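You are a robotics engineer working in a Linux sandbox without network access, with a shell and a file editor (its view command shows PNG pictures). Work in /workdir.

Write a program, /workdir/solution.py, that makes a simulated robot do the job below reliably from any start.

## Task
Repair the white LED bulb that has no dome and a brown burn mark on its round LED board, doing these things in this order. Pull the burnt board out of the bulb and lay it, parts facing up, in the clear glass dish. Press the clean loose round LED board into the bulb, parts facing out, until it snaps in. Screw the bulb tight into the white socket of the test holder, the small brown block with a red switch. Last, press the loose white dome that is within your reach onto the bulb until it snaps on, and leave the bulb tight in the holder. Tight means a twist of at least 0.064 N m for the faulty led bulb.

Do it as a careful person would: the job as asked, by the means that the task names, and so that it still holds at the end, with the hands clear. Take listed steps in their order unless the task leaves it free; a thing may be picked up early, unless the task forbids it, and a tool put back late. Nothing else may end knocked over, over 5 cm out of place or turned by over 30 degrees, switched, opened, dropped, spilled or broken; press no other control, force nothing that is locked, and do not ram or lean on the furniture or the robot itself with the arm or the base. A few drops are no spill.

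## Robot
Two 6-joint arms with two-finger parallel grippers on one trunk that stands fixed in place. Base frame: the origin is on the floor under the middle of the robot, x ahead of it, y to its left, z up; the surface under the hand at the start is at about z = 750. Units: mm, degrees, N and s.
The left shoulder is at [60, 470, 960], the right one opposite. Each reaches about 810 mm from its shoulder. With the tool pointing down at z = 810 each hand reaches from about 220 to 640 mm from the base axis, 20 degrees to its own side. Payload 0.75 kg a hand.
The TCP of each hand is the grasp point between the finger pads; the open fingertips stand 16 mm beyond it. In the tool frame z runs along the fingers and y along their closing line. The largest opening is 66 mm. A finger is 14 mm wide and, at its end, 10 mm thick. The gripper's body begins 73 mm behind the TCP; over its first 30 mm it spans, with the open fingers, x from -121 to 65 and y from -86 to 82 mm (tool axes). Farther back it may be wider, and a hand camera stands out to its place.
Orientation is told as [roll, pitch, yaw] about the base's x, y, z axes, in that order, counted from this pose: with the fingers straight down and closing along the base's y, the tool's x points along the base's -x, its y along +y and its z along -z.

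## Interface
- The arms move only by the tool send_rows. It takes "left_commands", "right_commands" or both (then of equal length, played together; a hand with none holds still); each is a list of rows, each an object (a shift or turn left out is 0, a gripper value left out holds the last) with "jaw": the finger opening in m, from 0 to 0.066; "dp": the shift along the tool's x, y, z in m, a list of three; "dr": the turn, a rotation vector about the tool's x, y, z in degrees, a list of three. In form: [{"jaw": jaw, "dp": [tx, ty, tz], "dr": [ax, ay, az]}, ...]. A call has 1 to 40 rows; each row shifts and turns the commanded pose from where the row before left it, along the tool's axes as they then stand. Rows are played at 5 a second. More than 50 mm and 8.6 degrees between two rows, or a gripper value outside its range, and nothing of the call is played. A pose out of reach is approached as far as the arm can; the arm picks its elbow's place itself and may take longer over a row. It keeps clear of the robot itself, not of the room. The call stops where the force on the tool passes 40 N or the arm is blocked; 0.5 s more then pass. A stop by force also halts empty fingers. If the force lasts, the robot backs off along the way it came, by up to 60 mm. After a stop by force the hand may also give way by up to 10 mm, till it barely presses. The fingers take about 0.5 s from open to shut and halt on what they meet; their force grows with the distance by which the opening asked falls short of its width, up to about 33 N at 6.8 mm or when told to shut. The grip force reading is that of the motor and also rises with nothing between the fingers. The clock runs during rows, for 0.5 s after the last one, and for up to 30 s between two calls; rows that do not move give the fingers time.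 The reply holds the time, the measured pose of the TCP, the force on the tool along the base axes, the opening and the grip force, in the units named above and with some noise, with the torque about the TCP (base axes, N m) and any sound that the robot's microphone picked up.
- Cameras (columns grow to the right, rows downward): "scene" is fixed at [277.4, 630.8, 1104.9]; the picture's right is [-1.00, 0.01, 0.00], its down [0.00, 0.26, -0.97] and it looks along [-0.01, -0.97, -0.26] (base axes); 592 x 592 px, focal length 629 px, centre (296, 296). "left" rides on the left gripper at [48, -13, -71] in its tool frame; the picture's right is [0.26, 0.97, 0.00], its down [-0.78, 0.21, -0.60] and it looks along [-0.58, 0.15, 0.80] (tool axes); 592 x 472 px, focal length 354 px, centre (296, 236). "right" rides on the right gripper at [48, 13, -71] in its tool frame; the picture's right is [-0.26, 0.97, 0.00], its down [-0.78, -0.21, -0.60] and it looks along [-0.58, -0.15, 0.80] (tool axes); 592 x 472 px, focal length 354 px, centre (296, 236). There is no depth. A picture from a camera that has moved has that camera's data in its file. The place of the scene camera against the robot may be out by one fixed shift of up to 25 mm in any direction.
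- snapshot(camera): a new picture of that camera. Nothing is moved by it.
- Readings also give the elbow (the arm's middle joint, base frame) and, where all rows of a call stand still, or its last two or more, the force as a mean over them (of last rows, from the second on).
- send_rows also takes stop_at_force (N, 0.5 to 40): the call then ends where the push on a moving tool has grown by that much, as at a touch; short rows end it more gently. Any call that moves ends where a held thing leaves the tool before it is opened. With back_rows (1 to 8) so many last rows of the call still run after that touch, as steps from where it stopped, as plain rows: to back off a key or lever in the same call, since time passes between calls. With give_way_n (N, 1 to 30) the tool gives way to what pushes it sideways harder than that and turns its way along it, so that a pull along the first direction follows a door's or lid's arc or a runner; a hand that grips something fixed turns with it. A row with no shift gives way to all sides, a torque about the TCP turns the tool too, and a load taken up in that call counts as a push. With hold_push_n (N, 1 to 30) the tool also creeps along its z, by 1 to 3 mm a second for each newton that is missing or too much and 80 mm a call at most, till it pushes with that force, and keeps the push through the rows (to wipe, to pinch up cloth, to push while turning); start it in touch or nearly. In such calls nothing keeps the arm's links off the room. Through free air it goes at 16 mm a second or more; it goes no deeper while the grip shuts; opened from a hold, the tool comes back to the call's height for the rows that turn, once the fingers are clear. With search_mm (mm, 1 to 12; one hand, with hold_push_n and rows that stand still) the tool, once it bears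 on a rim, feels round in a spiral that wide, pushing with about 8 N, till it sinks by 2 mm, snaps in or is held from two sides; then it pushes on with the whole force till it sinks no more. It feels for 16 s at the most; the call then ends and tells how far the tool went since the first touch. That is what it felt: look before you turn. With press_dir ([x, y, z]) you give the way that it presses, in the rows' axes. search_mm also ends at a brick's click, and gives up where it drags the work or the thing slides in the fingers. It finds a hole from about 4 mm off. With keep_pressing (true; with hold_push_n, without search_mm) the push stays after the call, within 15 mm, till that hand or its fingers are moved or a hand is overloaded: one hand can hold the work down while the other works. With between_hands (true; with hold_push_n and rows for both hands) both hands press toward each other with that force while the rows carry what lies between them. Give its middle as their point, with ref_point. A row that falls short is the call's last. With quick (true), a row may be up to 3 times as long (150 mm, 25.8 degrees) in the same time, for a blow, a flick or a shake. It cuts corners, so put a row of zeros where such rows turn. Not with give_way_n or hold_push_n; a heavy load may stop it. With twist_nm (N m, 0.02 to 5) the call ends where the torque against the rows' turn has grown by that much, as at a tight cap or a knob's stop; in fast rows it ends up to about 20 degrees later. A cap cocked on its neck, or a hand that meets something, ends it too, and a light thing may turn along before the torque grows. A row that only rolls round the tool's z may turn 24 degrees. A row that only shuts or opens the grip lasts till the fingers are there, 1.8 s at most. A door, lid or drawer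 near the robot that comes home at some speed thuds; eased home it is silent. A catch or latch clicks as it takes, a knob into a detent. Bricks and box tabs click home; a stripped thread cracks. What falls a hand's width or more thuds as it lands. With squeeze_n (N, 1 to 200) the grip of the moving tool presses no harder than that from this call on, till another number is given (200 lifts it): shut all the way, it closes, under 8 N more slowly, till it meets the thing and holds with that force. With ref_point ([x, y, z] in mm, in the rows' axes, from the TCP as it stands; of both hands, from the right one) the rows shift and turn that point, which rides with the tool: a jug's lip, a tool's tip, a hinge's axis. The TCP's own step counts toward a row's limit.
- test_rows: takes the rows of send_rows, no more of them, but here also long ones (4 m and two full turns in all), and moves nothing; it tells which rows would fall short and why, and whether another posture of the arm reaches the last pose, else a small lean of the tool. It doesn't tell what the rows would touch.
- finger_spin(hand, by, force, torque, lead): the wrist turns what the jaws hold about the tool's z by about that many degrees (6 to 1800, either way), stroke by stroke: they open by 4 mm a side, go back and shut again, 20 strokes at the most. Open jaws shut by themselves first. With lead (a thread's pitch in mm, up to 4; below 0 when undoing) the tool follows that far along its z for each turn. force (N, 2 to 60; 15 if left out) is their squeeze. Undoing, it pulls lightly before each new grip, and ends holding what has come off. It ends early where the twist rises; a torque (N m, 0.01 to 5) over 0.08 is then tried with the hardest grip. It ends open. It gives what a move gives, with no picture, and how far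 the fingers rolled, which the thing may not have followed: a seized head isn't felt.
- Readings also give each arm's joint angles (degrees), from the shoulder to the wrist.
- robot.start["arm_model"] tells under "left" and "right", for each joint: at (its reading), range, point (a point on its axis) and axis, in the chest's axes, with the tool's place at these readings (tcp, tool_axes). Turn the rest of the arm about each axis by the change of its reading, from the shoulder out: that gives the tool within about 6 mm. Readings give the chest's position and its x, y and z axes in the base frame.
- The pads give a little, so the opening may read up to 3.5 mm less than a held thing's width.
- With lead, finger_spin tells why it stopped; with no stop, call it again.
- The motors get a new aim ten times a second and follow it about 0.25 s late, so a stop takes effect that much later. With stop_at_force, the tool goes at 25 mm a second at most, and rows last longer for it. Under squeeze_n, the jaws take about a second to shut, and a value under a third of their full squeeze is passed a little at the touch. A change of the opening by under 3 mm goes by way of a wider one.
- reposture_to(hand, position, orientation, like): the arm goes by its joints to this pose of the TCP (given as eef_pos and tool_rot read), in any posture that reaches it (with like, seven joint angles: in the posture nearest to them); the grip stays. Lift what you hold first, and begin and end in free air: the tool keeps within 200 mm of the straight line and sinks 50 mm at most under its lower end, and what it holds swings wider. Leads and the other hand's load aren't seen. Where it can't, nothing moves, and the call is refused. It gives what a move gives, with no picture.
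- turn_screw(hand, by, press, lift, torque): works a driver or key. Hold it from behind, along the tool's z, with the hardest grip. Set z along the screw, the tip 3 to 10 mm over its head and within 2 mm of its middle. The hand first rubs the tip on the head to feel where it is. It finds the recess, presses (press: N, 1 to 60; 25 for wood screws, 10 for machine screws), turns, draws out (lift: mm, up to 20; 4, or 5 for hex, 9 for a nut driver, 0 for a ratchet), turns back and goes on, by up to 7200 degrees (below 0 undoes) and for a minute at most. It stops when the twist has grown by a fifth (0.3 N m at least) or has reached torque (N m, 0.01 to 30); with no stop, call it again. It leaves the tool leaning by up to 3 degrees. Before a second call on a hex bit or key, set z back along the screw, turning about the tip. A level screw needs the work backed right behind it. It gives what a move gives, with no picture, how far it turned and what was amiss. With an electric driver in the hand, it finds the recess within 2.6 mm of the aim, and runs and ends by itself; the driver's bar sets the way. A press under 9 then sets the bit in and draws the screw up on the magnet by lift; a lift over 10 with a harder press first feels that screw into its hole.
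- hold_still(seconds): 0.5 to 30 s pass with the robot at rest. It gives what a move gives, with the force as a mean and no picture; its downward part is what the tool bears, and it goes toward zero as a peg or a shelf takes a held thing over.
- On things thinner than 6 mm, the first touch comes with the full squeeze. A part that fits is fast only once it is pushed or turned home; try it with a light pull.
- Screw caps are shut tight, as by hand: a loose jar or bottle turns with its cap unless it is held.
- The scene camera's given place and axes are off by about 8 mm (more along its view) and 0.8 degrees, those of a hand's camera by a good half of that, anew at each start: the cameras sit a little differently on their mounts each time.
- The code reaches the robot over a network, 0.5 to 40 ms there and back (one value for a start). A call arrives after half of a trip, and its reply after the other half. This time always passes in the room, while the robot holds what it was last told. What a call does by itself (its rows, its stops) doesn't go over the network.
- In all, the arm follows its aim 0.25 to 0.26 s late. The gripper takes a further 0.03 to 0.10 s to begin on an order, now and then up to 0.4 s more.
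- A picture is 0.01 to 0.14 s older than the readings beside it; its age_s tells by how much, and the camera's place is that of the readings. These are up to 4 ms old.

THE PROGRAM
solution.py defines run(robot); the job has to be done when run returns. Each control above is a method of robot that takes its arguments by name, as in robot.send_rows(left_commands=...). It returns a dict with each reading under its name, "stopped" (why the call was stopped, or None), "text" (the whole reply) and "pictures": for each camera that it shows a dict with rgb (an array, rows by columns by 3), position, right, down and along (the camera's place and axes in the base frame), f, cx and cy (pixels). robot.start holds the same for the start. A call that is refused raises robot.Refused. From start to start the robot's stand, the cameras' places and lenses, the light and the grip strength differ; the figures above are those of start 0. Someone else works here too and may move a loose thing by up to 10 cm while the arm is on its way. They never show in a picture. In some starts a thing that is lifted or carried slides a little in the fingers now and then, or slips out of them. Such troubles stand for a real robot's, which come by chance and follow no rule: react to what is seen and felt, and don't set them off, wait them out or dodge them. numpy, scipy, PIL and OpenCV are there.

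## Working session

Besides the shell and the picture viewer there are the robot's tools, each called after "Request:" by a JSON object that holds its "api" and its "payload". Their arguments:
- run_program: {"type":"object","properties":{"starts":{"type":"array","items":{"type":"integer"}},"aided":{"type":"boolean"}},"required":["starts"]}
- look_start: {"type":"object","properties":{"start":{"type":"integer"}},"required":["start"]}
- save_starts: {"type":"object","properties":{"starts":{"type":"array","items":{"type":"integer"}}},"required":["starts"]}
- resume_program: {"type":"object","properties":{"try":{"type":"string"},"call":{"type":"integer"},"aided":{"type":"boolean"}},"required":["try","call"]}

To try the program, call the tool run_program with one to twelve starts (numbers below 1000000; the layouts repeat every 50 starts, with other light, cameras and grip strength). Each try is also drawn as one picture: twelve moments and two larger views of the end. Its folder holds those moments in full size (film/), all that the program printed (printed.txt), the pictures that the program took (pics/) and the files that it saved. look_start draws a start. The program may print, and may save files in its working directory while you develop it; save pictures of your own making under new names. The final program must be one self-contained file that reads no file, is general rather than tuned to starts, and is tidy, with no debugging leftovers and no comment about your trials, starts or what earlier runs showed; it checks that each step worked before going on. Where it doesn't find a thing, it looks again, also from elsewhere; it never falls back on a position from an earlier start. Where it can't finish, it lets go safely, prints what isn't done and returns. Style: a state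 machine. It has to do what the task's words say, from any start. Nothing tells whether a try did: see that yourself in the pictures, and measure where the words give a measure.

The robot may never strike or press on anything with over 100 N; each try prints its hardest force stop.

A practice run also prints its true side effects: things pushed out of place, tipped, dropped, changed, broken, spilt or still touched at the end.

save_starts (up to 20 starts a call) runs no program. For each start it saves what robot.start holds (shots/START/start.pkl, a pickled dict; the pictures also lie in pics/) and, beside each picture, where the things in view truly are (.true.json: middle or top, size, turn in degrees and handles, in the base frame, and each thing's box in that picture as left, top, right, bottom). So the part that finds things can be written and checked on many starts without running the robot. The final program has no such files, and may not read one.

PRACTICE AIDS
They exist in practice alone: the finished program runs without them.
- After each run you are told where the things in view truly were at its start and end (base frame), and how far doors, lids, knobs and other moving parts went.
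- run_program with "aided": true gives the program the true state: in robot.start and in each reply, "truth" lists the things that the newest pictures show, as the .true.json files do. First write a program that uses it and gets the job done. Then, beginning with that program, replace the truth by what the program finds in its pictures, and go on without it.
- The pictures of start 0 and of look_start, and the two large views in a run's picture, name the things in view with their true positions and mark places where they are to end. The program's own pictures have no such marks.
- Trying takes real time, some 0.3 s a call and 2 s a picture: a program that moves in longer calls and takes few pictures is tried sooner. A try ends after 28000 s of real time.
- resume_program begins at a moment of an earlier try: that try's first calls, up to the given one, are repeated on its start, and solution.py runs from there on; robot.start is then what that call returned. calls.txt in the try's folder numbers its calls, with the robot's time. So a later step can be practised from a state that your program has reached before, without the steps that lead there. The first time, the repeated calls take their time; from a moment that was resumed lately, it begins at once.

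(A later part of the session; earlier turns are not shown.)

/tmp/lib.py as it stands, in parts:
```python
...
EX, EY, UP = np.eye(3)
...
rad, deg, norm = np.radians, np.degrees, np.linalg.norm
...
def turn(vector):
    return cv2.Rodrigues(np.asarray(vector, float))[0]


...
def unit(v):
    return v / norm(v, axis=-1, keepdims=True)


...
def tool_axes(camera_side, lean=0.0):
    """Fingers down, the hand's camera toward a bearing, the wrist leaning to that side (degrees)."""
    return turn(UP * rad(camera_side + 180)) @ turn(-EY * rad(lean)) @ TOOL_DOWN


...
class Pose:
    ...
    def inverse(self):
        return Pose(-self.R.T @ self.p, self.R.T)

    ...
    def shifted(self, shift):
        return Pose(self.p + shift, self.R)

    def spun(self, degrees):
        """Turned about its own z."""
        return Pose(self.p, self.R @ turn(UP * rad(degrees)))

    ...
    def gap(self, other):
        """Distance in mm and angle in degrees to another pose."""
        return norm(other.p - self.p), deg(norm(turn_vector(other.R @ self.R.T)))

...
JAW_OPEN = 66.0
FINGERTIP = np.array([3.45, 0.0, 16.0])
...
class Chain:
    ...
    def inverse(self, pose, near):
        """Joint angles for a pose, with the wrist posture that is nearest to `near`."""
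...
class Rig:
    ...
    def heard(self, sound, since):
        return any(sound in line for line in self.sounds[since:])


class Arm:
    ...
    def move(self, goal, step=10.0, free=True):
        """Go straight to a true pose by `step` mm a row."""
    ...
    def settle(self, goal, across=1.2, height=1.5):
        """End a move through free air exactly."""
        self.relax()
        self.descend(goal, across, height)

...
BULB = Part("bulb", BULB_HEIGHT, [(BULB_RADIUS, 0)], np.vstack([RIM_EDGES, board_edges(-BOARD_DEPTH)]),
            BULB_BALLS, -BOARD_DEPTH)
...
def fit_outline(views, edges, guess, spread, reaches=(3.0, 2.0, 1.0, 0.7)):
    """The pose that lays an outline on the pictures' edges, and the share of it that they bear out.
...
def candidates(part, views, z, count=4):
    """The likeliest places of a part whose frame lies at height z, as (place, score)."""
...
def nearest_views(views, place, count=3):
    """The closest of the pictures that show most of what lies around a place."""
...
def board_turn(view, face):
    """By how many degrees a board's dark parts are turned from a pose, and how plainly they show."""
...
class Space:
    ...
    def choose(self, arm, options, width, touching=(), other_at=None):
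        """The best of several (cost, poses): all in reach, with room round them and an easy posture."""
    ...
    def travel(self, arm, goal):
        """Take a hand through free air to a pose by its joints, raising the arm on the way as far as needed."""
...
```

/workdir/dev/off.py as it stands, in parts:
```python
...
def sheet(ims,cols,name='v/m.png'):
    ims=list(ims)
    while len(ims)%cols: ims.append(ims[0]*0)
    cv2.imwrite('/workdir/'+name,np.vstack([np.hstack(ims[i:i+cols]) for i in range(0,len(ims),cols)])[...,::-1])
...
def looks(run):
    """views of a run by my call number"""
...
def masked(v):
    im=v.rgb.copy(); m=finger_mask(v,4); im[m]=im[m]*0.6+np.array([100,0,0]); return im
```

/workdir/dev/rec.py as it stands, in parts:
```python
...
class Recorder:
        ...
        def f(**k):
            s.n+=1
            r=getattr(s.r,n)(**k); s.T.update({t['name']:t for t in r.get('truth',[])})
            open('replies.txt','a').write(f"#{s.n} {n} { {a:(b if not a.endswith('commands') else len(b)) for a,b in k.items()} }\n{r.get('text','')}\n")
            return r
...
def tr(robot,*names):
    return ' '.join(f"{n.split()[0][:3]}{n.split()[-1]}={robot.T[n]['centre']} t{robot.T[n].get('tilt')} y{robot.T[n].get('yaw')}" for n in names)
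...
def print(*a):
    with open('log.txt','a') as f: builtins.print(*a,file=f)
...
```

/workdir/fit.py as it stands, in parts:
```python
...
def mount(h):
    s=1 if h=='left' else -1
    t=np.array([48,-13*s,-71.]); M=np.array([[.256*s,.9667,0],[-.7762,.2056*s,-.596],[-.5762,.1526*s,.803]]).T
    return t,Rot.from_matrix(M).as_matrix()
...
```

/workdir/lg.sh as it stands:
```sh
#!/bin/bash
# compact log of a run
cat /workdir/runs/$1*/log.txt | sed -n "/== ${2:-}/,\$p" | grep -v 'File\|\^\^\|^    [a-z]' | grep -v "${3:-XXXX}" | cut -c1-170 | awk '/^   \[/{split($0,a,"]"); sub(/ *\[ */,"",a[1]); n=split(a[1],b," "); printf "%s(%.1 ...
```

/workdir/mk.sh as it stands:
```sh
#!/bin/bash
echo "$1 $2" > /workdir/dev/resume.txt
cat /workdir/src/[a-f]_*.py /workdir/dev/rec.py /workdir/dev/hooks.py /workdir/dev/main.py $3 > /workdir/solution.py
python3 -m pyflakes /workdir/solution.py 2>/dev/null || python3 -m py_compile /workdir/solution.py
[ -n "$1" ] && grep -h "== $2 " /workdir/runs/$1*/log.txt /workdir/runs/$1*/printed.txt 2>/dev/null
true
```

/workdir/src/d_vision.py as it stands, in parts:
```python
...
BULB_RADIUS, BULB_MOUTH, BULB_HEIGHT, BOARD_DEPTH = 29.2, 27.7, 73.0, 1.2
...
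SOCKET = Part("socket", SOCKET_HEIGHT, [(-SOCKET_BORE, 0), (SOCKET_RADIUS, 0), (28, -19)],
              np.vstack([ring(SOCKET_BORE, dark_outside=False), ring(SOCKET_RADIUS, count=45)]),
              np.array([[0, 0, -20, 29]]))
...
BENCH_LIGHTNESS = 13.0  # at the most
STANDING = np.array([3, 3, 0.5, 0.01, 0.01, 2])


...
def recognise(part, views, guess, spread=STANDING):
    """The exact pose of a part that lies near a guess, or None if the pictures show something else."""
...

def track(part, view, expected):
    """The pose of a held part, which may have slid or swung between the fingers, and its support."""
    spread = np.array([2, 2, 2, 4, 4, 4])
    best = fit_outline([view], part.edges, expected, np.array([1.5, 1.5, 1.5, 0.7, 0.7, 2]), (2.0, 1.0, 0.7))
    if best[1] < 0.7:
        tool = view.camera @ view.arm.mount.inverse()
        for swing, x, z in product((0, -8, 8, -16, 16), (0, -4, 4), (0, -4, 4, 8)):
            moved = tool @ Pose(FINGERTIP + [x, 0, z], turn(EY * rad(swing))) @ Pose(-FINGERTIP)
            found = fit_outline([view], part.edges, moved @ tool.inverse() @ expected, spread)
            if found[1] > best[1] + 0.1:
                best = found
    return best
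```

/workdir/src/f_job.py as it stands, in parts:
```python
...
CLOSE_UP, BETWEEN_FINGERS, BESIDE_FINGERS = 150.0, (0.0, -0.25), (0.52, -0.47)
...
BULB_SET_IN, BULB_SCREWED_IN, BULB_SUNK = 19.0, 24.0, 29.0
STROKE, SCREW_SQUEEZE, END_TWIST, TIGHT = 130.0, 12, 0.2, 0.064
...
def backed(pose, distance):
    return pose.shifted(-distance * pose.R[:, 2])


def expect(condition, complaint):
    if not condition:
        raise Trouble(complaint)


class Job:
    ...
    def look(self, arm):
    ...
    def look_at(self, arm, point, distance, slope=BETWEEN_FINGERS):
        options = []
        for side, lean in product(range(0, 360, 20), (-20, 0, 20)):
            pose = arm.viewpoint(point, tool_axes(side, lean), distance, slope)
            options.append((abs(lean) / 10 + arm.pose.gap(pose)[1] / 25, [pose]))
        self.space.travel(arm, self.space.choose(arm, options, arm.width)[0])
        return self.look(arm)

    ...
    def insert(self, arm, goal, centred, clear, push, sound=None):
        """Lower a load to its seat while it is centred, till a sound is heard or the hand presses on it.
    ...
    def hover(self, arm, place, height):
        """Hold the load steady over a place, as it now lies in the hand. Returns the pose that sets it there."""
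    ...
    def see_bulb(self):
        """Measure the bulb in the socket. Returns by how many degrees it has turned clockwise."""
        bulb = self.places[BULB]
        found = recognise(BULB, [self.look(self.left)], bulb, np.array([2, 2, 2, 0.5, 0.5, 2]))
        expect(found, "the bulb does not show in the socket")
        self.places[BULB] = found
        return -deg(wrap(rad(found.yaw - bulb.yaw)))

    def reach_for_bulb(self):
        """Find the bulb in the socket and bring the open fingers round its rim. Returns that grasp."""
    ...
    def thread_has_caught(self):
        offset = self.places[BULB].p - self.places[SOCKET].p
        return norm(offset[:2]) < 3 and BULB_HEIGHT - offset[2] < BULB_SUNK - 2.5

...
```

```bash
cd /workdir && cat src/f_job.py
```

```text
# ---------------------------------------------------------------------------
# The job
# ---------------------------------------------------------------------------
# Poses of the left hand as x, y, z, roll, pitch, yaw; the right hand's are their mirror images.
PARKED = (280, 380, 1000, 0, 0, 0)
SURVEY = [(290, 170, 1010, 0, 22, 0), (340, 30, 960, -15, 18, 25), (400, 120, 930, 0, -5, -20),
          (330, 90, 920, 25, 10, -60), (380, 220, 950, -25, 20, 40), (330, 150, 900, -10, 5, 65),
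          (390, 60, 900, -35, 0, -10), (400, 200, 990, 10, 25, -35), (300, 230, 930, 0, 0, 0),
          (400, 140, 890, -20, -25, 10)]
CLOSE_UP, BETWEEN_FINGERS, BESIDE_FINGERS = 150.0, (0.0, -0.25), (0.52, -0.47)
SEARCH_DISTANCE = 300.0
SEARCH_OFFSETS = [(0, 0), (0, 90), (0, -90), (-80, 0), (80, 0), (0, 190), (0, -190)]
PINCH_JAW, PINCH_HEIGHT = 24.0, 3.0
NECK_POINT, NECK_PAD, NECK_WIDTH = np.array([0.0, 0.0, -40.0]), np.array([3.45, 0.0, 9.0]), 37.0
DOME_GRIP_HEIGHT = 5.0
DISH_FLOOR = 3.0
BULB_SET_IN, BULB_SCREWED_IN, BULB_SUNK = 19.0, 24.0, 29.0
STROKE, SCREW_SQUEEZE, END_TWIST, TIGHT = 130.0, 12, 0.2, 0.064
TRIES = 4


class State(Enum):
    CALIBRATE = "calibrate the arms"
    FIND_PARTS = "find the parts"
    HOLD_BULB = "take hold of the bulb"
    PULL_BOARD = "pull the burnt board out of the bulb"
    PICK_BURNT = "pick up the burnt board"
    LAY_BOARD = "lay the burnt board in the dish"
    PICK_CLEAN = "pick up the clean board"
    PRESS_BOARD = "press the clean board into the bulb"
    SET_BULB = "set the bulb in the socket"
    RESEAT_BULB = "set the bulb straight in the socket"
    SCREW_BULB = "screw the bulb tight"
    PICK_DOME = "pick up the dome"
    PRESS_DOME = "press the dome onto the bulb"
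    DONE = "finish"


def preset(arm, values):
    x, y, z, roll, pitch, yaw = values
    side = -arm.chain.mirror
    axes = Rotation.from_euler("xyz", [side * roll, pitch, side * yaw], degrees=True).as_matrix()
    return Pose(np.array([x, side * y, z], float), axes @ TOOL_DOWN)


def holding(axes, pad, point):
    """The tool's pose that brings a point of its frame to a point in the room."""
    return Pose(point - axes @ pad, axes)


def backed(pose, distance):
    return pose.shifted(-distance * pose.R[:, 2])


def expect(condition, complaint):
    if not condition:
        raise Trouble(complaint)


class Job:
    """The left hand holds the bulb and fits it and the dome; the right hand changes the board."""

    def __init__(self, robot):
        self.rig = Rig(robot)
        self.left, self.right = Arm(self.rig, "left"), Arm(self.rig, "right")
        self.space = Space([self.left, self.right])
        self.places, self.loads = self.space.places, self.space.loads
        self.survey = []
        self.over_bulb = None

    # -- looking -------------------------------------------------------------
    def look(self, arm):
        arm.rest()
        view = arm.look()
        if arm in self.loads:
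            part, in_hand = self.loads[arm]
            balls = placed(part.balls, in_hand)
            ways = unit(np.array([way for way in product((-1, 0, 1), repeat=3) if any(way)]))
            view.cover = np.vstack([balls[:, :3] + balls[:, 3:] * way for way in ways])
        return view

    def look_at(self, arm, point, distance, slope=BETWEEN_FINGERS):
        options = []
        for side, lean in product(range(0, 360, 20), (-20, 0, 20)):
            pose = arm.viewpoint(point, tool_axes(side, lean), distance, slope)
            options.append((abs(lean) / 10 + arm.pose.gap(pose)[1] / 25, [pose]))
        self.space.travel(arm, self.space.choose(arm, options, arm.width)[0])
        return self.look(arm)

    def search(self, arm, part, around, z):
        """Look for a part from high up, round a place and farther out."""
        views = []
        for offset in SEARCH_OFFSETS:
            point = np.r_[around[:2] + offset, z]
            try:
                views.append(self.look_at(arm, point, SEARCH_DISTANCE,
                                          BESIDE_FINGERS if arm in self.loads else BETWEEN_FINGERS))
            except Stopped:
                raise
            except Trouble:
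                continue
            found = detect(part, views[-1:], z) or detect(part, views, z)
            if found:
                return found
        raise Trouble(f"the {part.name} is not to be seen")

    def inspect(self, arm, part, plan):
        """Look at a part from close by till it is where it is expected. `plan` gives (viewpoint, grasp)."""
        z = self.places[part].p[2]
        for _ in range(5):
            expected = self.places[part]
            viewpoint, grasp = plan(expected)
            self.space.travel(arm, viewpoint)
            found = detect(part, [self.look(arm)], z)
            self.places[part] = found or self.search(arm, part, expected.p, z)
            if found and norm(found.p - expected.p) < 10 and (part.face is None or found.gap(expected)[1] < 12):
                return grasp.shifted(found.p - expected.p)
        raise Trouble(f"the {part.name} does not stay in one place")

    def check_load(self, arm):
        """Measure how the held part lies between the fingers."""
        part, in_hand = self.loads[arm]
        arm.rest()
        found, support = track(part, arm.look(), arm.pose @ in_hand)
        expect(support > 0.45, f"the {part.name} does not show in the hand")
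        self.loads[arm] = (part, arm.pose.inverse() @ found)
        return self.loads[arm][1]

    # -- handling ------------------------------------------------------------
    def park(self, arm):
        self.space.travel(arm, preset(arm, PARKED))

    def take(self, arm, part, place, widths, squeeze=200):
        arm.grip(0, squeeze)
        expect(widths[0] < arm.width < widths[1], f"the fingers did not close on the {part.name}")
        self.loads[arm] = (part, arm.pose.inverse() @ place)
        self.places.pop(part, None)

    def let_go(self, arm, width):
        part, in_hand = self.loads.pop(arm)
        self.places[part] = arm.pose @ in_hand
        arm.grip(width)

    def insert(self, arm, goal, centred, clear, push, sound=None):
        """Lower a load to its seat while it is centred, till a sound is heard or the hand presses on it.

        It is free of the seat from `clear` mm up; the aim may run `push` mm ahead. True if the sound was heard.
        """
        since, point = len(self.rig.sounds), self.loads[arm][1].p
        offset, pressed, bias = arm.pose.place(point) - goal.place(point), 0.0, arm.bias
        for _ in range(60):
            print(f"   {offset} pressed {pressed:.1f} F {arm.reading('ft_force')} ang {arm.pose.gap(goal)[1]:.1f}")
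            if (sound and self.rig.heard(sound, since)) or pressed > push:
                break
            astray = norm(offset[:2]) / centred
            ready = astray < 1 + 0.3 * abs(offset[2] - clear) + pressed / 20
            down = (1.5 if pressed < 6 and abs(offset[2] - clear) < 6 else 3.0) * ready
            arm.nudge(np.r_[-0.7 * offset[:2] * (astray > 0.4), -down], goal.R)
            before, offset = offset, arm.pose.place(point) - goal.place(point)
            pressed = max(0.0, pressed + down + offset[2] - before[2])
        arm.bias = bias
        arm.relax()
        return bool(sound) and self.rig.heard(sound, since)

    def plan_pinch(self, part, place):
        """Viewpoint and grasp for the capacitor of a board, with the fingers clear of the inductor."""
        face = place @ Pose(part.face * UP)
        across = deg(bearing(INDUCTOR - CAPACITOR))
        options = []
        for flip, skewed, lean in product((0, 180), (0, -12, 12, -22, 22), (-20, -10, 0, 10, 18, 26, 34, 42)):
            axes = face.R @ tool_axes(across + flip + skewed, lean)
            grasp = holding(axes, FINGERTIP, face.place(CAPACITOR + UP * (PINCH_HEIGHT + abs(lean) / 25)))
            viewpoint = self.right.viewpoint(face.p, axes, CLOSE_UP, BETWEEN_FINGERS)
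            options.append((abs(skewed) / 8 + abs(lean - 26) / 3, [viewpoint, grasp, grasp.shifted(UP * 35)]))
        return self.space.choose(self.right, options, PINCH_JAW, (part, BULB, DISH)[:1 + 2 * (part is BULB)])[:2]

    def pinch(self, grasp, part, face):
        self.right.jaw = PINCH_JAW
        self.right.move(grasp.shifted(UP * 16), 12)
        self.right.settle(grasp.shifted(UP * 16), 1.5, 3)
        self.right.descend(grasp)
        self.take(self.right, part, face, (4.5, 9.5))

    def pick_board(self, part):
        self.right.jaw = JAW_OPEN
        grasp = self.inspect(self.right, part, lambda place: self.plan_pinch(part, place))
        self.pinch(grasp, part, self.places[part])
        self.right.move(grasp.shifted(UP * 35), 7)
        self.check_load(self.right)

    def plan_setting(self, arm, place, heights, touching, turns=range(-180, 180, 10)):
        """The hand's pose that puts its load at a place, turned as suits the arm best."""
        part, in_hand = self.loads[arm]
        place = place.spun((arm.pose @ in_hand).yaw - place.yaw)
        options = [(abs(angle) / 20, [(place.spun(angle) @ in_hand.inverse()).shifted(UP * height) for height in heights])
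                   for angle in turns]
        return self.space.choose(arm, options, arm.width, touching)[0].shifted(-UP * heights[0]) @ in_hand

    def hover(self, arm, place, height):
        """Hold the load steady over a place, as it now lies in the hand. Returns the pose that sets it there."""
        for _ in range(3):
            before = self.loads[arm][1]
            goal = place @ before.inverse()
            arm.move(goal.shifted(UP * height))
            arm.settle(goal.shifted(UP * height), 1.5, 2.5)
            if norm(self.check_load(arm).p - before.p) < 0.7:
                break
        return place @ self.loads[arm][1].inverse()

    # -- states --------------------------------------------------------------
    def calibrate(self):
        self.survey = []
        self.left.swing(self.left.solve(preset(self.left, PARKED)))
        for arm in (self.right, self.left):
            for values in SURVEY:
                arm.swing(arm.solve(preset(arm, values)))
                self.survey.append(self.look(arm))
            arm.swing(arm.solve(preset(arm, PARKED)))
        self.space.bench = Calibration([self.left, self.right], self.survey).bench
        return State.FIND_PARTS

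    def find_parts(self):
        seekers = {SOCKET: self.left, BULB: self.right, DOME: self.left, CLEAN_BOARD: self.right, DISH: self.right}
        for part in seekers:
            found = detect(part, self.survey, self.space.bench + part.level)
            if found:
                self.places[part] = found
        for part, arm in seekers.items():
            if part not in self.places:
                around = preset(arm, (350, 90, 0, 0, 0, 0)).p
                self.places[part] = self.search(arm, part, around, self.space.bench + part.level)
                self.park(arm)
        socket = self.places[SOCKET]
        found = recognise(SOCKET, [self.look_at(self.left, socket.p, CLOSE_UP)], socket)
        expect(found, "the socket does not show from close by")
        self.places[SOCKET] = Pose(found.p)
        self.park(self.left)
        return State.HOLD_BULB

    def hold_bulb(self):
        left, right = self.left, self.right
        left.jaw = right.jaw = JAW_OPEN
        pinch = self.inspect(right, BULB, lambda place: self.plan_pinch(BULB, place))
        bulb, self.over_bulb = self.places[BULB], right.pose
        options = []
        for side, lean in product(range(30, 220, 6), (66, 58, 50)):
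            grasp = holding(tool_axes(side, lean), NECK_PAD, bulb.place(NECK_POINT))
            options.append((abs(side - 120) / 20 + abs(lean - 66) / 2,
                            [grasp, backed(grasp, 25), backed(grasp, 50).shifted(UP * 10)]))
        grasp, _, standoff = self.space.choose(left, options, JAW_OPEN, (BULB,), pinch)
        self.space.travel(left, standoff)
        for goal in (backed(grasp, 40), grasp):
            left.move(goal, 8)
            left.settle(goal)
            found = recognise(BULB, [self.look(right)], bulb)
            expect(found and norm(found.p - bulb.p) < 2, "the bulb has moved")
        self.take(left, BULB, bulb, (NECK_WIDTH - 4, NECK_WIDTH + 4))
        left.relax()
        self.measure_bulb(BULB.edges, 2.0)
        return State.PULL_BOARD

    def held_bulb(self):
        return self.left.pose @ self.loads[self.left][1]

    def measure_bulb(self, edges, slide=0.4):
        """See from above how the held bulb has swung about its neck."""
        self.right.jaw = JAW_OPEN
        if self.right.pose.gap(self.over_bulb)[0] > 15:
            self.space.travel(self.right, self.over_bulb)
        view, neck = self.look(self.right), self.held_bulb() @ Pose(NECK_POINT)
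        found, support = fit_outline([view], edges - np.r_[NECK_POINT, [0] * 6], neck, np.r_[[slide] * 3, 3, 3, 3])
        found = found @ Pose(-NECK_POINT)
        free, fs = fit_outline([view], edges, found, np.array([2, 2, 2, 4, 4, 3]))
        print('  bulb', found.p, deg(found.R[:2, 2]), 'sup %.2f' % support, 'free', free.p - found.p, deg(free.R[:2, 2]), 'before', deg(neck.R[:2, 2]), tr(self.rig.robot, 'faulty led bulb'))
        expect(support > 0.5 and found.tilt < 10, "the bulb does not stand upright in the hand")
        self.loads[self.left] = (BULB, self.left.pose.inverse() @ found)
        return view

    def pull_board(self):
        right = self.right
        grasp = self.plan_pinch(BULB, self.held_bulb())[1]
        self.pinch(grasp, BURNT_BOARD, self.held_bulb() @ Pose(BULB.face * UP))
        since = len(self.rig.sounds)
        for height in (3, 6, 9, 13, 17):
            right.move(grasp.shifted(UP * height), 30, free=False)
            if self.rig.heard("pop", since):
                break
        right.move(grasp.shifted(UP * 35), 6)
        expect(right.width > 4.5, "the fingers slid off the burnt board")
        self.check_load(right)
        return State.LAY_BOARD

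    def pick_burnt(self):
        self.pick_board(BURNT_BOARD)
        return State.LAY_BOARD

    def lay_board(self):
        right = self.right
        for _ in range(3):
            dish = self.places[DISH]
            board = self.plan_setting(right, Pose(dish.p + UP * (DISH_FLOOR + BOARD_THICKNESS)), (0, 65), (DISH,))
            self.space.carry(right, (board @ self.loads[right][1].inverse()).shifted(UP * 65))
            found = find_dish([self.look(right)], dish.p[2], dish.p)
            if found and norm(found.p - dish.p) < 8:
                break
            self.places[DISH] = found or self.search(right, DISH, dish.p, dish.p[2])
        else:
            raise Trouble("the glass dish does not stay in one place")
        goal = self.hover(right, board, 35)
        right.move(goal.shifted(UP * 8), 6)
        right.relax()
        self.insert(right, goal, 3, 0, 6)
        self.let_go(right, PINCH_JAW)
        right.move(right.pose.shifted(UP * 35), 7)
        right.jaw = JAW_OPEN
        view = self.look_at(right, board.p, 210)
        found = detect(BURNT_BOARD, [view], board.p[2], np.array([3, 3, 2, 4, 4, 2]))
        dish = detect(DISH, [view], self.space.bench)
        expect(found and dish and norm((found.p - dish.p)[:2]) < 15, "the burnt board does not lie in the dish")
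        self.places[BURNT_BOARD] = found
        return State.PICK_CLEAN

    def pick_clean(self):
        self.measure_bulb(RIM_EDGES)
        self.pick_board(CLEAN_BOARD)
        return State.PRESS_BOARD

    def press_board(self):
        right = self.right
        seat = self.plan_setting(right, self.held_bulb() @ Pose(BULB.face * UP), (0, 30), (BULB,))
        self.space.carry(right, (seat @ self.loads[right][1].inverse()).shifted(UP * 25))
        goal = self.hover(right, seat, 10)
        snapped = self.insert(right, goal, 0.7, 4, 32, "snap")
        if not snapped:
            right.move(goal.shifted(UP * 30), 5)
        expect(snapped, "the clean board did not snap in")
        self.let_go(right, PINCH_JAW)
        del self.places[CLEAN_BOARD]
        right.move(right.pose.shifted(UP * 35), 7)
        view = self.measure_bulb(RIM_EDGES)
        found = recognise(BULB, [view], self.held_bulb(), np.array([0.5, 0.5, 0.5, 0.5, 0.5, 2]))
        expect(found, "the clean board does not sit in the bulb")
        self.loads[self.left] = (BULB, self.left.pose.inverse() @ self.held_bulb().spun(found.yaw - self.held_bulb().yaw))
        self.park(right)
        return State.SET_BULB

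    def set_bulb(self):
        left = self.left
        socket = self.places[SOCKET]
        left.move(left.pose.shifted(UP * 30), 6)
        bulb = self.plan_setting(left, Pose(socket.p + UP * BULB_HEIGHT), (-BULB_SET_IN, 30), (SOCKET,))
        goal = bulb @ self.loads[left][1].inverse()
        self.space.carry(left, goal.shifted(UP * 20))
        left.move(goal.shifted(UP * 8), 8)
        left.settle(goal.shifted(UP * 8), 1.5, 2.5)
        self.insert(left, goal, 0.8, -2, 7)
        depth = goal.p[2] - left.pose.p[2]
        print('  depth', depth, tr(self.rig.robot, 'faulty led bulb'))
        if depth < BULB_SET_IN - 5:
            left.move(goal.shifted(UP * 20), 5)
        expect(depth >= BULB_SET_IN - 5, "the bulb does not go into the socket")
        self.let_go(left, JAW_OPEN)
        left.move(backed(left.pose, 55), 8)
        self.places[BULB] = Pose(socket.p + UP * (BULB_HEIGHT - BULB_SET_IN), self.places[BULB].R)
        return State.SCREW_BULB

    def plan_screwing(self):
        """The hand's pose round the bulb's rim at the start of a stroke."""
        bulb = self.places[BULB]
        toward_shoulder = unit(np.cross(UP, self.left.chain.shoulder - bulb.p))
        options = []
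        for lean, side in product((0, 2, 4, 6, 8, 10, 12), range(80, 200, 10)):
            grasp = Pose(bulb.p, turn(toward_shoulder * rad(lean)) @ tool_axes(side))
            options.append((lean * 1.5, [grasp.spun(angle) for angle in np.linspace(0, STROKE, 5)]
                            + [backed(grasp, 25)]))
        return self.space.choose(self.left, options, JAW_OPEN, (BULB, SOCKET))[0]

    def see_bulb(self):
        """Measure the bulb in the socket. Returns by how many degrees it has turned clockwise."""
        bulb = self.places[BULB]
        found = recognise(BULB, [self.look(self.left)], bulb, np.array([2, 2, 2, 0.5, 0.5, 2]))
        expect(found, "the bulb does not show in the socket")
        self.places[BULB] = found
        return -deg(wrap(rad(found.yaw - bulb.yaw)))

    def reach_for_bulb(self):
        """Find the bulb in the socket and bring the open fingers round its rim. Returns that grasp."""
        left, socket = self.left, self.places[SOCKET]
        left.jaw = JAW_OPEN
        self.places[BULB] = Pose(socket.p + UP * (BULB_HEIGHT - BULB_SET_IN))
        grasp = self.plan_screwing()
        if left.pose.gap(grasp)[0] > 45:
            self.space.travel(left, backed(grasp, 60).shifted(unit(left.chain.shoulder - grasp.p) * 15))
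        left.move(backed(grasp, 30), 10)
        view = self.look(left)
        for depth in (BULB_SET_IN, BULB_SUNK, BULB_SCREWED_IN):
            found = detect(BULB, [view], socket.p[2] + BULB_HEIGHT - depth, np.array([3, 3, 3, 3, 3, 2]))
            if found:
                break
        expect(found and norm((found.p - socket.p)[:2]) < 15, "the bulb does not show in the socket")
        print('  in socket', found.p - socket.p, deg(found.R[:2, 2]), tr(self.rig.robot, 'faulty led bulb'))
        self.places[BULB] = found
        grasp = Pose(found.p - 2 * UP, grasp.R)
        left.move(backed(grasp, 24), 10)
        left.settle(backed(grasp, 24), 1.2, 3)
        left.move(grasp, 5)
        return grasp

    def thread_has_caught(self):
        offset = self.places[BULB].p - self.places[SOCKET].p
        return norm(offset[:2]) < 3 and BULB_HEIGHT - offset[2] < BULB_SUNK - 2.5

    def reseat_bulb(self):
        left, socket = self.left, self.places[SOCKET]
        grasp = self.reach_for_bulb()
        left.settle(grasp, 1.0, 2)
        self.take(left, BULB, self.places[BULB], (2 * BULB_RADIUS - 6, 2 * BULB_RADIUS + 2), SCREW_SQUEEZE)
        seat = Pose(socket.p + UP * (BULB_HEIGHT - BULB_SET_IN)).spun(self.held_bulb().yaw)
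        left.move(left.pose.shifted(UP * (seat.p[2] + 9 - self.held_bulb().p[2])), 4, free=False)
        self.insert(left, self.hover(left, seat, 9), 0.7, 3, 7)
        self.let_go(left, JAW_OPEN)
        return State.SCREW_BULB

    def screw_bulb(self):
        left = self.left
        grasp = self.reach_for_bulb()
        if not self.thread_has_caught():
            return State.RESEAT_BULB
        for _ in range(9):
            left.settle(grasp, 1.0, 2)
            left.roll(4, 4)
            free = left.twist
            left.grip(0, SCREW_SQUEEZE)
            expect(left.width > 2 * BULB_RADIUS - 6, "the fingers did not close on the bulb")
            try:
                left.roll(STROKE - 4, 8, twist_nm=END_TWIST)
                twist = 0.0
            except Stopped:
                twist = left.twist - free
            left.grip(JAW_OPEN)
            turned = self.see_bulb()
            left.roll(deg(wrap(left.solve(grasp)[5] - left.joints[5])), 22)
            left.swing(left.solve(grasp))
            print(f"stroke: the bulb turned {turned:.0f} degrees, twist {twist:.2f} N m")
            if twist > 1.5 * TIGHT and abs(turned) < 6:
                break
        else:
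            raise Trouble("the bulb does not come tight")
        left.move(backed(grasp, 28), 6)
        self.places[BULB] = Pose(np.r_[self.places[BULB].p[:2], self.places[SOCKET].p[2] + BULB_HEIGHT - BULB_SCREWED_IN])
        return State.PICK_DOME

    def pick_dome(self):
        left, bulb = self.left, self.places[BULB]
        left.jaw = JAW_OPEN
        options = []
        for lean, side in product((0, -6, 6, -12, 12, -18, 18), range(0, 360, 10)):
            goal = holding(tool_axes(side, lean), FINGERTIP, bulb.p + UP * DOME_GRIP_HEIGHT)
            options.append((abs(lean) / 3, [goal, goal.shifted(UP * 25)]))
        on_bulb = self.space.choose(left, options, JAW_OPEN, (BULB, SOCKET))[0]

        def plan(dome):
            options = []
            for angle in range(-180, 180, 10):
                axes = turn(UP * rad(angle)) @ on_bulb.R
                grasp = holding(axes, FINGERTIP, dome.p + UP * DOME_GRIP_HEIGHT)
                viewpoint = left.viewpoint(dome.p + UP * 12, axes, CLOSE_UP + 10, BETWEEN_FINGERS)
                options.append((abs(angle) / 20, [viewpoint, grasp, grasp.shifted(UP * 35)]))
            return self.space.choose(left, options, JAW_OPEN, (DOME,))[:2]

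        grasp = self.inspect(left, DOME, plan)
        left.move(grasp.shifted(UP * 28), 10)
        left.settle(grasp.shifted(UP * 28), 1.0, 3)
        left.descend(grasp)
        self.take(left, DOME, Pose(self.places[DOME].p), (2 * DOME_RADIUS - 9, 2 * DOME_RADIUS + 2), 20)
        left.move(grasp.shifted(UP * 35), 7)
        self.check_load(left)
        return State.PRESS_DOME

    def press_dome(self):
        left, bulb = self.left, self.places[BULB]
        seat = self.plan_setting(left, bulb, (0, 25), (BULB, SOCKET))
        self.space.carry(left, (seat @ self.loads[left][1].inverse()).shifted(UP * 18))
        goal = self.hover(left, seat, 15)
        snapped = self.insert(left, goal, 0.7, 4, 40, "snap")
        if not snapped:
            left.move(goal.shifted(UP * 20), 5)
        expect(snapped, "the dome did not snap on")
        self.let_go(left, JAW_OPEN)
        left.move(backed(left.pose, 40), 7)
        found, support = fit_outline([self.look(left)], dome_edges, seat, np.array([2, 2, 1, 1, 1, 0.01]))
        expect(support > 0.35 and norm(found.p - seat.p) < 4, "the dome does not sit on the bulb")
        self.park(left)
        return State.DONE

    # -- the machine ---------------------------------------------------------
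    def step(self, state):
        return getattr(self, state.name.lower())()
```

```bash
cd /workdir && ls runs | tail -12; ./lg.sh 044_start1 | tail -40; cat > t.py <<'E'
exec(open('dev/off.py').read())
V=looks('044_start1'); print(list(V))
sheet([masked(v) for v in V.values()][-4:],2)
E
python3 t.py
```

```text
035_start3
036_start3
037_start3
038_start3
039_start3
040_start3
041_start1
041_start2
041_start3
042_start1
043_start1
044_start1
== SCREW_BULB call 225 t=215.5
  choose left [590.1 204.9 853.4] side 130 lean 10>153 gap 20 term 4 pose 0 q [-27.  60.  42.   0.  68.  23.]
  in socket [ 2.9 -1.1 52.4] [ 1.8 -2. ] faubulb=[597.0, 200.0, 818.0] t0 y-68.0
  descend left 3 [ 0.   1.  -0.3] elbow 40 bias [ -7.   9.   6.  28. -33. -30.]
== RESEAT_BULB call 238 t=231.9
  choose left [590.1 204.9 853.4] side 130 lean 10>153 gap 20 term 4 pose 0 q [-27.  60.  42.   0.  68.  23.]
  in socket [ 2.9 -0.9 52.9] [ 2.5 -1.2] faubulb=[597.0, 200.0, 818.0] t0 y-68.0
  descend left 2 [-0.2  0.7 -2.8] elbow 42 bias [  7.  41. -77. -11.  18.   0.]
  descend left 5 [-0.4 -0.7 -0.4] elbow 40 bias [  7.  -4.  -1. -11.   3.   0.]
  descend left 2 [-0.3 -0.8 -1. ] elbow 45 bias [ -4. -49.  23.   6.  -2.  -8.]
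  load [-1.5  1.7  0.7] [-2.8 -1.6  3.1] w 56.7 sup 0.94
  descend left 2 [-0.2  0.1 -1.5] elbow 40 bias [ -4.  40. -74.  30.  29.  -5.]
  load [-0.1  0.1  0.1] [ 0.1 -0.1  0.1] w 56.7 sup 0.9
10.4(0.2) 8.4(0.1) 4.3(1.8) 4.3(1.8) 4.4(1.4) 4.4(0.1) 4.2(0.3) 4.1(1.2) 3.7(1.1) 3.6(0.7) 2.8(0.4) 1.1(0.4) -0.(0.9) -0.(0.8) -0.1(0.9) -2.7(1.0) -6.7(1.5) -8.(1.4) 
== SCREW_BULB call 285 t=273.0
  choose left [590.1 204.9 853.4] side 130 lean 10>153 gap 20 term 4 pose 0 q [-27.  60.  42.   0.  68.  23.]
TROUBLE SCREW_BULB the bulb does not show in the socket call 288

sounds ['pop', 'snap']
[232, 241, 260, 266, 288]
```

View /workdir/v/m.png

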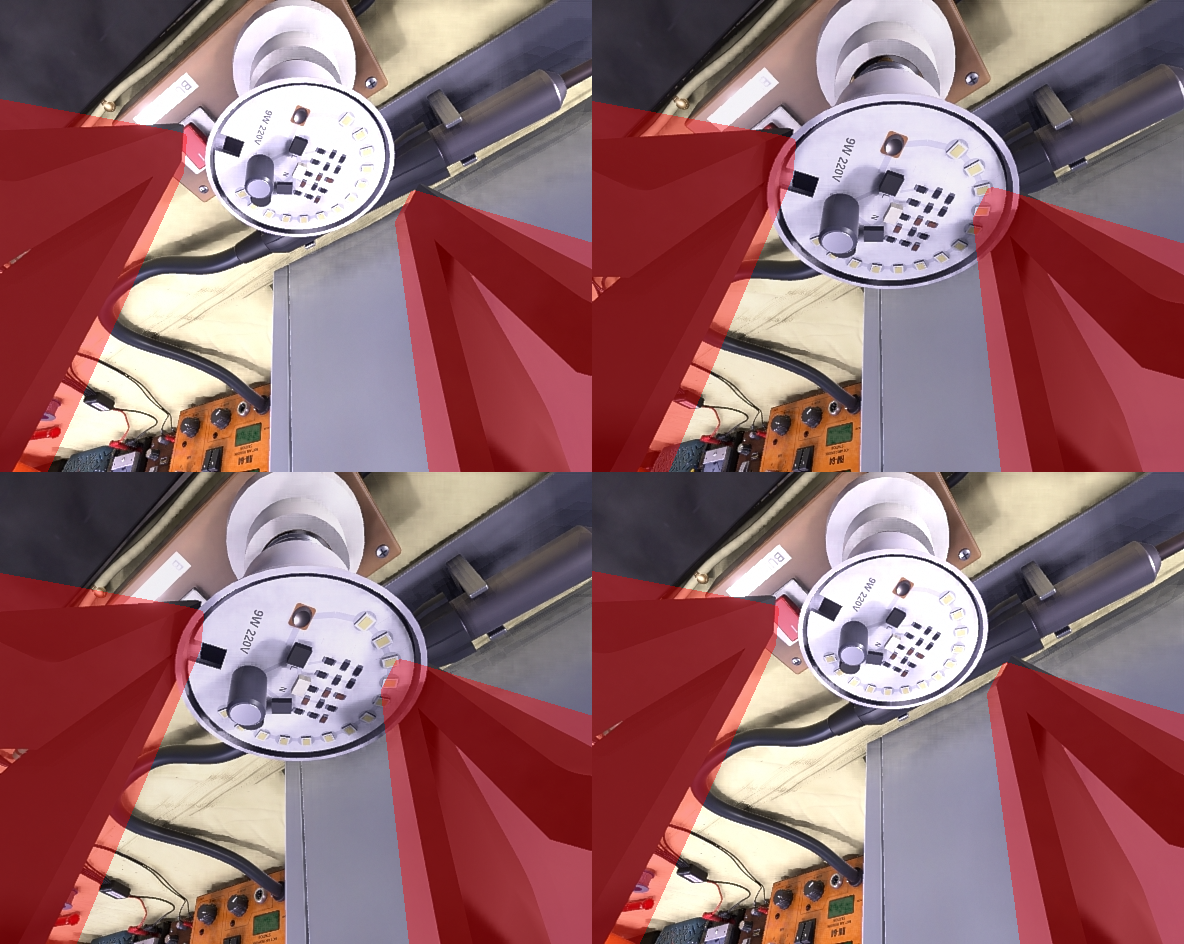

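```bash
cd /workdir && cat > t.py <<'E'
exec(open('dev/off.py').read())
V=looks('044_start1')
for n in (232,288):
  v=V[n]; print(n,v.T['faulty led bulb']['centre'],v.T['faulty led bulb'].get('tilt'),v.camera.p)
  for z in (853,843,848):
    for p,s in candidates(BULB,[v],z,2):
        pose,sup=fit_outline([v],BULB.edges,Pose(p),np.array([3,3,3,3,3,2]))
        print(z,p,round(s,2),pose.p,deg(pose.R[:2,2]),round(sup,2),board_turn(v,pose@Pose(BULB.face*UP)),len(nearest_views([v],p)))
E
python3 t.py; tail -30 runs/044_start1/printed.txt | cut -c1-200
```

```text
232 [597.0, 200.0, 818.0] 0 [536.2  238.07 946.21]
853 [630.13 120.88 853.  ] 0.4 [627.65 119.63 853.3 ] [-0.69  0.7 ] 0.11 (np.int64(-180), np.float32(0.0058398917)) 1
853 [677.65  50.78 853.  ] 0.36 [677.94  50.51 853.73] [-1.51 -2.64] 0.22 (np.int64(-159), np.float32(0.0004008822)) 1
843 [697.65  32.28 843.  ] 0.48 [697.27  31.35 844.08] [ 0.3  -0.04] 0.21 (np.int64(-165), np.float32(0.0017082766)) 1
843 [684.25  39.47 843.  ] 0.38 [683.67  39.09 843.21] [-0.86 -0.57] 0.17 (np.int64(-42), np.float32(0.027931854)) 1
848 [687.11  45.78 848.  ] 0.44 [685.95  45.41 848.63] [-1.22  2.56] 0.27 (np.int64(-93), np.float32(0.011641622)) 1
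848 [633.9  115.52 848.  ] 0.35 [630.69 113.65 849.  ] [-1.13  1.79] 0.11 (np.int64(165), np.float32(0.004677832)) 1
288 [597.0, 200.0, 818.0] 0 [536.2  238.93 944.19]
853 [628.88 122.48 853.  ] 0.39 [626.91 121.39 853.32] [-0.47  0.23] 0.1 (np.int64(-180), np.float32(0.0)) 1
853 [676.97  55.8  853.  ] 0.33 [676.31  55.71 853.01] [-1.01  1.49] 0.29 (np.int64(-90), np.float32(0.005706914)) 1
843 [696.71  34.98 843.  ] 0.44 [695.85  33.53 844.09] [ 0.25 -0.49] 0.23 (np.int64(-171), np.float32(0.0043063685)) 1
843 [683.69  41.22 843.  ] 0.37 [682.89  40.29 843.73] [-0.27  0.88] 0.2 (np.int64(-93), np.float32(0.00480482)) 1
848 [685.81  48.34 848.  ] 0.41 [685.62  48.33 847.99] [-1.15  0.02] 0.23 (np.int64(-99), np.float32(0.010475926)) 1
848 [593.74 205.37 848.  ] 0.35 [594.06 204.56 847.88] [-3.39 -1.31] 0.51 (np.int64(27), np.float32(0.31887636)) 1
TROUBLE SCREW_BULB the bulb does not show in the socket call 288
sounds ['pop', 'snap']
```

```bash
cd /workdir && cp -r src src_v2 && python3 - <<'E'
import re
p='src/d_vision.py'; s=open(p).read()
old=s[s.index('def track(part'):]
new='''def best_fit(view, edges, guesses, spread, best=(None, 0.0)):
    """The best fit from several guesses, the likelier ones first."""
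    for guess in guesses:
        if best[1] > PLAIN_FIT:
            break
        found = fit_outline([view], edges, guess, spread)
        if best[0] is None or found[1] > best[1] + 0.1:
            best = found
    return best


def track(part, view, expected):
    """The pose of a held part, which may have slid or swung between the fingers, and its support."""
    tool = view.camera @ view.arm.mount.inverse()
    in_tips = Pose(-FINGERTIP) @ tool.inverse() @ expected
    slid = (tool @ Pose(FINGERTIP + [x, 0, z], turn(EY * rad(swing))) @ in_tips
            for swing, x, z in product((0, -8, 8, -16, 16), (0, -4, 4), (0, -4, 4, 8)))
    steady = fit_outline([view], part.edges, expected, np.array([1.5, 1.5, 1.5, 0.7, 0.7, 2]), (2.0, 1.0, 0.7))
    return best_fit(view, part.edges, slid, np.array([2, 2, 2, 4, 4, 4]), steady)


def bulb_near(view, place):
    """The pose of a nearly upright bulb within some 10 mm of a place, or None."""
    spread = np.array([3, 3, 3, 0.5, 0.5, 2])
    guesses = (Pose(place + [x, y, z]) for z, x, y in product((0, -5, -10), (0, -4, 4), (0, -4, 4)))
    return recognise(BULB, [view], best_fit(view, BULB.edges, guesses, spread)[0], spread)
'''
s=s.replace(old,new).replace("STANDING = np.array([3, 3, 0.5, 0.01, 0.01, 2])","STANDING = np.array([3, 3, 0.5, 0.01, 0.01, 2])\nPLAIN_FIT = 0.7")
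open(p,'w').write(s)

p='src/f_job.py'; s=open(p).read()
s=s.replace('''        socket = self.places[SOCKET]
        found = recognise(SOCKET, [self.look_at(self.left, socket.p, CLOSE_UP)], socket)
        expect(found, "the socket does not show from close by")
''','''        self.screwing = self.plan_screwing()
        found = recognise(SOCKET, [self.look_into_socket()], self.places[SOCKET])
        expect(found, "the socket does not show from close by")
''')
s=s.replace("        self.over_bulb = None\n","        self.over_bulb = self.screwing = None\n")
a=s.index('    def plan_screwing(self):'); b=s.index('    def see_bulb(self):')
s=s[:a]+'''    def set_in(self):
        """Where the bulb's rim is when its thread has just caught."""
        return self.places[SOCKET].p + UP * (BULB_HEIGHT - BULB_SET_IN)

    def plan_screwing(self):
        """The hand's pose round the bulb's rim at the start of a stroke."""
        rim = self.set_in()
        toward_shoulder = unit(np.cross(UP, self.left.chain.shoulder - rim))
        options = []
        for lean, side in product((0, 2, 4, 6, 8, 10, 12), range(80, 200, 10)):
            grasp = Pose(rim, turn(toward_shoulder * rad(lean)) @ tool_axes(side))
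            options.append((lean * 1.5, [grasp.spun(angle) for angle in np.linspace(0, STROKE, 5)]
                            + [backed(grasp, 25)]))
        return self.space.choose(self.left, options, JAW_OPEN, (BULB, SOCKET))[0]

    def look_into_socket(self):
        """Always from the same posture, so that the arm's errors cancel between the pictures."""
        left, viewpoint = self.left, backed(self.screwing, 30)
        left.jaw = JAW_OPEN
        if left.pose.gap(self.screwing)[0] > 45:
            self.space.travel(left, backed(viewpoint, 30).shifted(unit(left.chain.shoulder - viewpoint.p) * 15))
        left.move(viewpoint, 10)
        return self.look(left)

'''+s[b:]
a=s.index('    def reach_for_bulb(self):'); b=s.index('    def thread_has_caught(self):')
s=s[:a]+'''    def reach_for_bulb(self):
        """Find the bulb in the socket and bring the open fingers round its rim. Returns that grasp."""
        left = self.left
        self.places[BULB] = Pose(self.set_in())
        found = bulb_near(self.look_into_socket(), self.set_in())
        expect(found, "the bulb does not show in the socket")
        print('  in socket', found.p - self.set_in(), deg(found.R[:2, 2]), tr(self.rig.robot, 'faulty led bulb'))
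        self.places[BULB] = found
        grasp = Pose(found.p - 2 * UP, self.screwing.R)
        left.move(backed(grasp, 24), 10)
        left.settle(backed(grasp, 24), 1.2, 3)
        left.move(grasp, 5)
        return grasp

'''+s[b:]
s=s.replace('''            if (sound and self.rig.heard(sound, since)) or pressed > push:''','''            if (sound and self.rig.heard(sound, since)) or pressed > push or offset[2] < -below:''')
s=s.replace("def insert(self, arm, goal, centred, clear, push, sound=None):","def insert(self, arm, goal, centred, clear, push, below, sound=None):")
s=s.replace("self.insert(right, goal, 3, 0, 6)","self.insert(right, goal, 3, 0, 6, 5)")
s=s.replace('self.insert(right, goal, 0.7, 4, 32, "snap")','self.insert(right, goal, 0.7, 4, 32, 6, "snap")')
s=s.replace('self.insert(left, goal, 0.8, -2, 7)','self.insert(left, goal, 0.8, -2, 7, BULB_SUNK + 3)')
s=s.replace('self.insert(left, self.hover(left, seat, 9), 0.7, 3, 7)','self.insert(left, self.hover(left, seat, 9), 0.7, 3, 5, 1.5)')
s=s.replace('self.insert(left, goal, 0.7, 4, 40, "snap")','self.insert(left, goal, 0.7, 4, 40, 8, "snap")')
s=s.replace("seat = Pose(socket.p + UP * (BULB_HEIGHT - BULB_SET_IN)).spun(","seat = Pose(self.set_in()).spun(").replace("        left, socket = self.left, self.places[SOCKET]\n        grasp = self.reach_for_bulb()","        left = self.left\n        grasp = self.reach_for_bulb()")
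open(p,'w').write(s)
E
cat > t.py <<'E'
exec(open('dev/off.py').read())
V=looks('044_start1')
for n in (232,241,288):
    t=time.time(); f=bulb_near(V[n],np.array([590.1,204.9,853.4])); print(f.p,deg(f.R[:2,2]),time.time()-t)
E
python3 t.py; ./mk.sh
```

```text
[591.45 204.99 852.56] [ 0.02 -0.15] 0.13186907768249512
[591.43 204.74 852.79] [ 0.03 -0.18] 0.1177372932434082
[591.42 204.85 852.79] [-0.05 -0.16] 0.12439417839050293
```

Request:
{"api": "run_program", "payload": {"starts": [1,2,3], "aided": true}}

```text
start 1: the program ran to its end; ended at 340 s after 335 calls; force stops 0; side effects: none; picture: runs/045_start1/film.png
truly, at the start (base frame, mm): faulty led bulb middle [420.0, 0.0, 786.0], turned -90.0 degrees; faulty led board middle [420.0, 0.0, 827.0], turned -90.0 degrees; glass dish middle [420.0, -200.0, 763.0], turned -90.0 degrees; bulb test holder middle [597.0, 169.0, 775.0], turned -90.0 degrees; new led board middle [400.0, -100.0, 757.0], turned -90.0 degrees; bulb diffuser middle [410.0, 120.0, 768.0], turned -90.0 degrees; black crocodile clip middle [573.0, -89.0, 754.0], turned 176.0 degrees; green hook clip middle [589.0, -45.0, 753.0], turned 99.0 degrees; yellow hook clip middle [601.0, -43.0, 753.0], turned 96.0 degrees; bulb test switch middle [596.0, 136.0, 778.0], turned to -12.0 degrees (shut -12.0, open 12.0); red hook clip middle [615.0, -54.0, 753.0], turned 103.0 degrees
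truly, at the end (base frame, mm): faulty led bulb middle [597.0, 200.0, 813.0], turned 105.0 degrees; faulty led board middle [421.0, -198.0, 761.0], turned -86.0 degrees; glass dish middle [420.0, -200.0, 763.0], turned -90.0 degrees; bulb test holder middle [597.0, 169.0, 775.0], turned -90.0 degrees; bulb diffuser middle [597.0, 200.0, 868.0], turned -93.0 degrees; bulb test holder plug middle [615.0, 352.0, 781.0], turned 0.0 degrees; bulb test holder cord middle [591.0, 279.0, 767.0]; driver chip middle [583.0, -520.0, 751.0], turned -50.0 degrees; red tester clip middle [634.0, -398.0, 755.0], turned -98.0 degrees; red probe lead middle [605.0, -538.0, 753.0]; black tester clip middle [646.0, -341.0, 755.0], turned -56.0 degrees; red probe plug middle [645.0, -426.0, 754.0], turned -98.0 degrees; black probe lead middle [646.0, -431.0, 754.0]
truly, parts that move: bulb test switch turns from -12 (shut) to 12 (open) degrees: -12 at the start, -12 to -12 on the way, -12 at the end
sounds ['pop', 'snap', 'snap']

start 2: the program ran to its end; ended at 333 s after 327 calls; force stops 0; side effects: none; picture: runs/045_start2/film.png
truly, at the start (base frame, mm): faulty led bulb middle [320.0, 0.0, 786.0], turned -90.0 degrees; faulty led board middle [320.0, 0.0, 827.0], turned -90.0 degrees; glass dish middle [320.0, -200.0, 763.0], turned -90.0 degrees; bulb test holder middle [497.0, 169.0, 775.0], turned -90.0 degrees; bulb diffuser middle [310.0, 120.0, 768.0], turned -90.0 degrees; bulb test switch middle [496.0, 136.0, 778.0], turned to -12.0 degrees (shut -12.0, open 12.0); bulb test holder cord middle [491.0, 279.0, 767.0]; hot air wand middle [574.0, 210.0, 780.0], turned 90.0 degrees; bulb test holder plug middle [515.0, 352.0, 781.0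], turned 0.0 degrees; new led board middle [300.0, -100.0, 757.0], turned -90.0 degrees; usb lead socket middle [527.0, -26.0, 754.0], turned 95.0 degrees; green hook clip middle [489.0, -45.0, 753.0], turned 99.0 degrees; yellow hook clip middle [501.0, -43.0, 753.0], turned 96.0 degrees; red hook clip middle [515.0, -54.0, 753.0], turned 103.0 degrees; red lead plug middle [537.0, -55.0, 754.0], turned 104.0 degrees; black crocodile clip middle [473.0, -89.0, 754.0], turned 176.0 degrees
truly, at the end (base frame, mm): faulty led bulb middle [497.0, 200.0, 813.0], turned 157.0 degrees; faulty led board middle [323.0, -200.0, 761.0], turned -89.0 degrees; glass dish middle [320.0, -200.0, 763.0], turned -90.0 degrees; bulb test holder middle [497.0, 169.0, 775.0], turned -90.0 degrees; bulb diffuser middle [497.0, 200.0, 868.0], turned -71.0 degrees; bulb test holder plug middle [515.0, 352.0, 781.0], turned 0.0 degrees; bulb test holder cord middle [491.0, 279.0, 767.0]; driver chip middle [483.0, -520.0, 751.0], turned -50.0 degrees; red tester clip middle [534.0, -398.0, 755.0], turned -98.0 degrees; black tester clip middle [546.0, -341.0, 755.0], turned -56.0 degrees; red probe plug middle [545.0, -426.0, 754.0], turned -98.0 degrees; black probe lead middle [546.0, -431.0, 754.0]; red probe lead middle [505.0, -538.0, 753.0]; black probe plug middle [574.0, -353.0, 754.0], turned -56.0 degrees; bulb test switch middle [496.0, 136.0, 778.0], turned to -12.0 degrees (shut -12.0, open 12.0); red test probe middle [544.0, -554.0, 755.0], turned 97.0 degrees
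truly, parts that move: bulb test switch turns from -12 (shut) to 12 (open) degrees: -12 at the start, -12 to -12 on the way, -12 at the end
sounds ['pop', 'snap', 'snap']

start 3: the program ran to its end; ended at 350 s after 348 calls; force stops 0; side effects: none; picture: runs/045_start3/film.png
truly, at the start (base frame, mm): faulty led bulb middle [420.0, 50.0, 786.0], turned -90.0 degrees; faulty led board middle [420.0, 50.0, 827.0], turned -90.0 degrees; glass dish middle [420.0, -150.0, 763.0], turned -90.0 degrees; bulb test holder middle [597.0, 220.0, 775.0], turned -90.0 degrees; new led board middle [400.0, -50.0, 757.0], turned -90.0 degrees; black crocodile clip middle [573.0, -39.0, 754.0], turned 176.0 degrees; green hook clip middle [589.0, 5.0, 753.0], turned 99.0 degrees; yellow hook clip middle [601.0, 7.0, 753.0], turned 96.0 degrees; red hook clip middle [615.0, -4.0, 753.0], turned 103.0 degrees; red lead plug middle [637.0, -5.0, 754.0], turned 104.0 degrees; usb lead socket middle [627.0, 24.0, 754.0], turned 95.0 degrees; green hook clip lead middle [671.0, -150.0, 752.0]; bulb diffuser middle [410.0, 170.0, 768.0], turned -90.0 degrees; yellow hook clip lead middle [675.0, -147.0, 752.0]; red hook clip lead middle [684.0, -149.0, 752.0]; black tester clip middle [646.0, -290.0, 755.0], turned -56.0 degrees
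truly, at the end (base frame, mm): faulty led bulb middle [597.0, 250.0, 813.0], turned 108.0 degrees; faulty led board middle [423.0, -149.0, 761.0], turned -90.0 degrees; glass dish middle [420.0, -150.0, 763.0], turned -90.0 degrees; bulb test holder middle [597.0, 220.0, 775.0], turned -90.0 degrees; bulb diffuser middle [597.0, 250.0, 868.0], turned -90.0 degrees; bulb test holder cord middle [591.0, 329.0, 767.0]; driver chip middle [583.0, -470.0, 751.0], turned -50.0 degrees; bulb test holder plug middle [615.0, 402.0, 781.0], turned 0.0 degrees; red probe lead middle [605.0, -488.0, 753.0]; red tester clip middle [634.0, -348.0, 755.0], turned -98.0 degrees; tweezers middle [579.0, -578.0, 755.0], turned 76.0 degrees; black probe lead middle [646.0, -381.0, 754.0]; red probe plug middle [645.0, -376.0, 754.0], turned -98.0 degrees; bulb test switch middle [596.0, 186.0, 778.0], turned to -12.0 degrees (shut -12.0, open 12.0); tweezer leaf middle [581.0, -591.0, 754.0], turned to -0.0 degrees (shut 0.0, open 4.0)
truly, parts that move: bulb test switch turns from -12 (shut) to 12 (open) degrees: -12 at the start, -12 to -12 on the way, -12 at the end; tweezer leaf turns from 0 (shut) to 4 (open) degrees: -0 at the start, -0 to -0 on the way, -0 at the end; white cupboard door turns from 0 (shut) to 100 (open) degrees: 0 at the start, 0 to 0 on the way, 0 at the end
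sounds ['pop', 'snap', 'snap']
```

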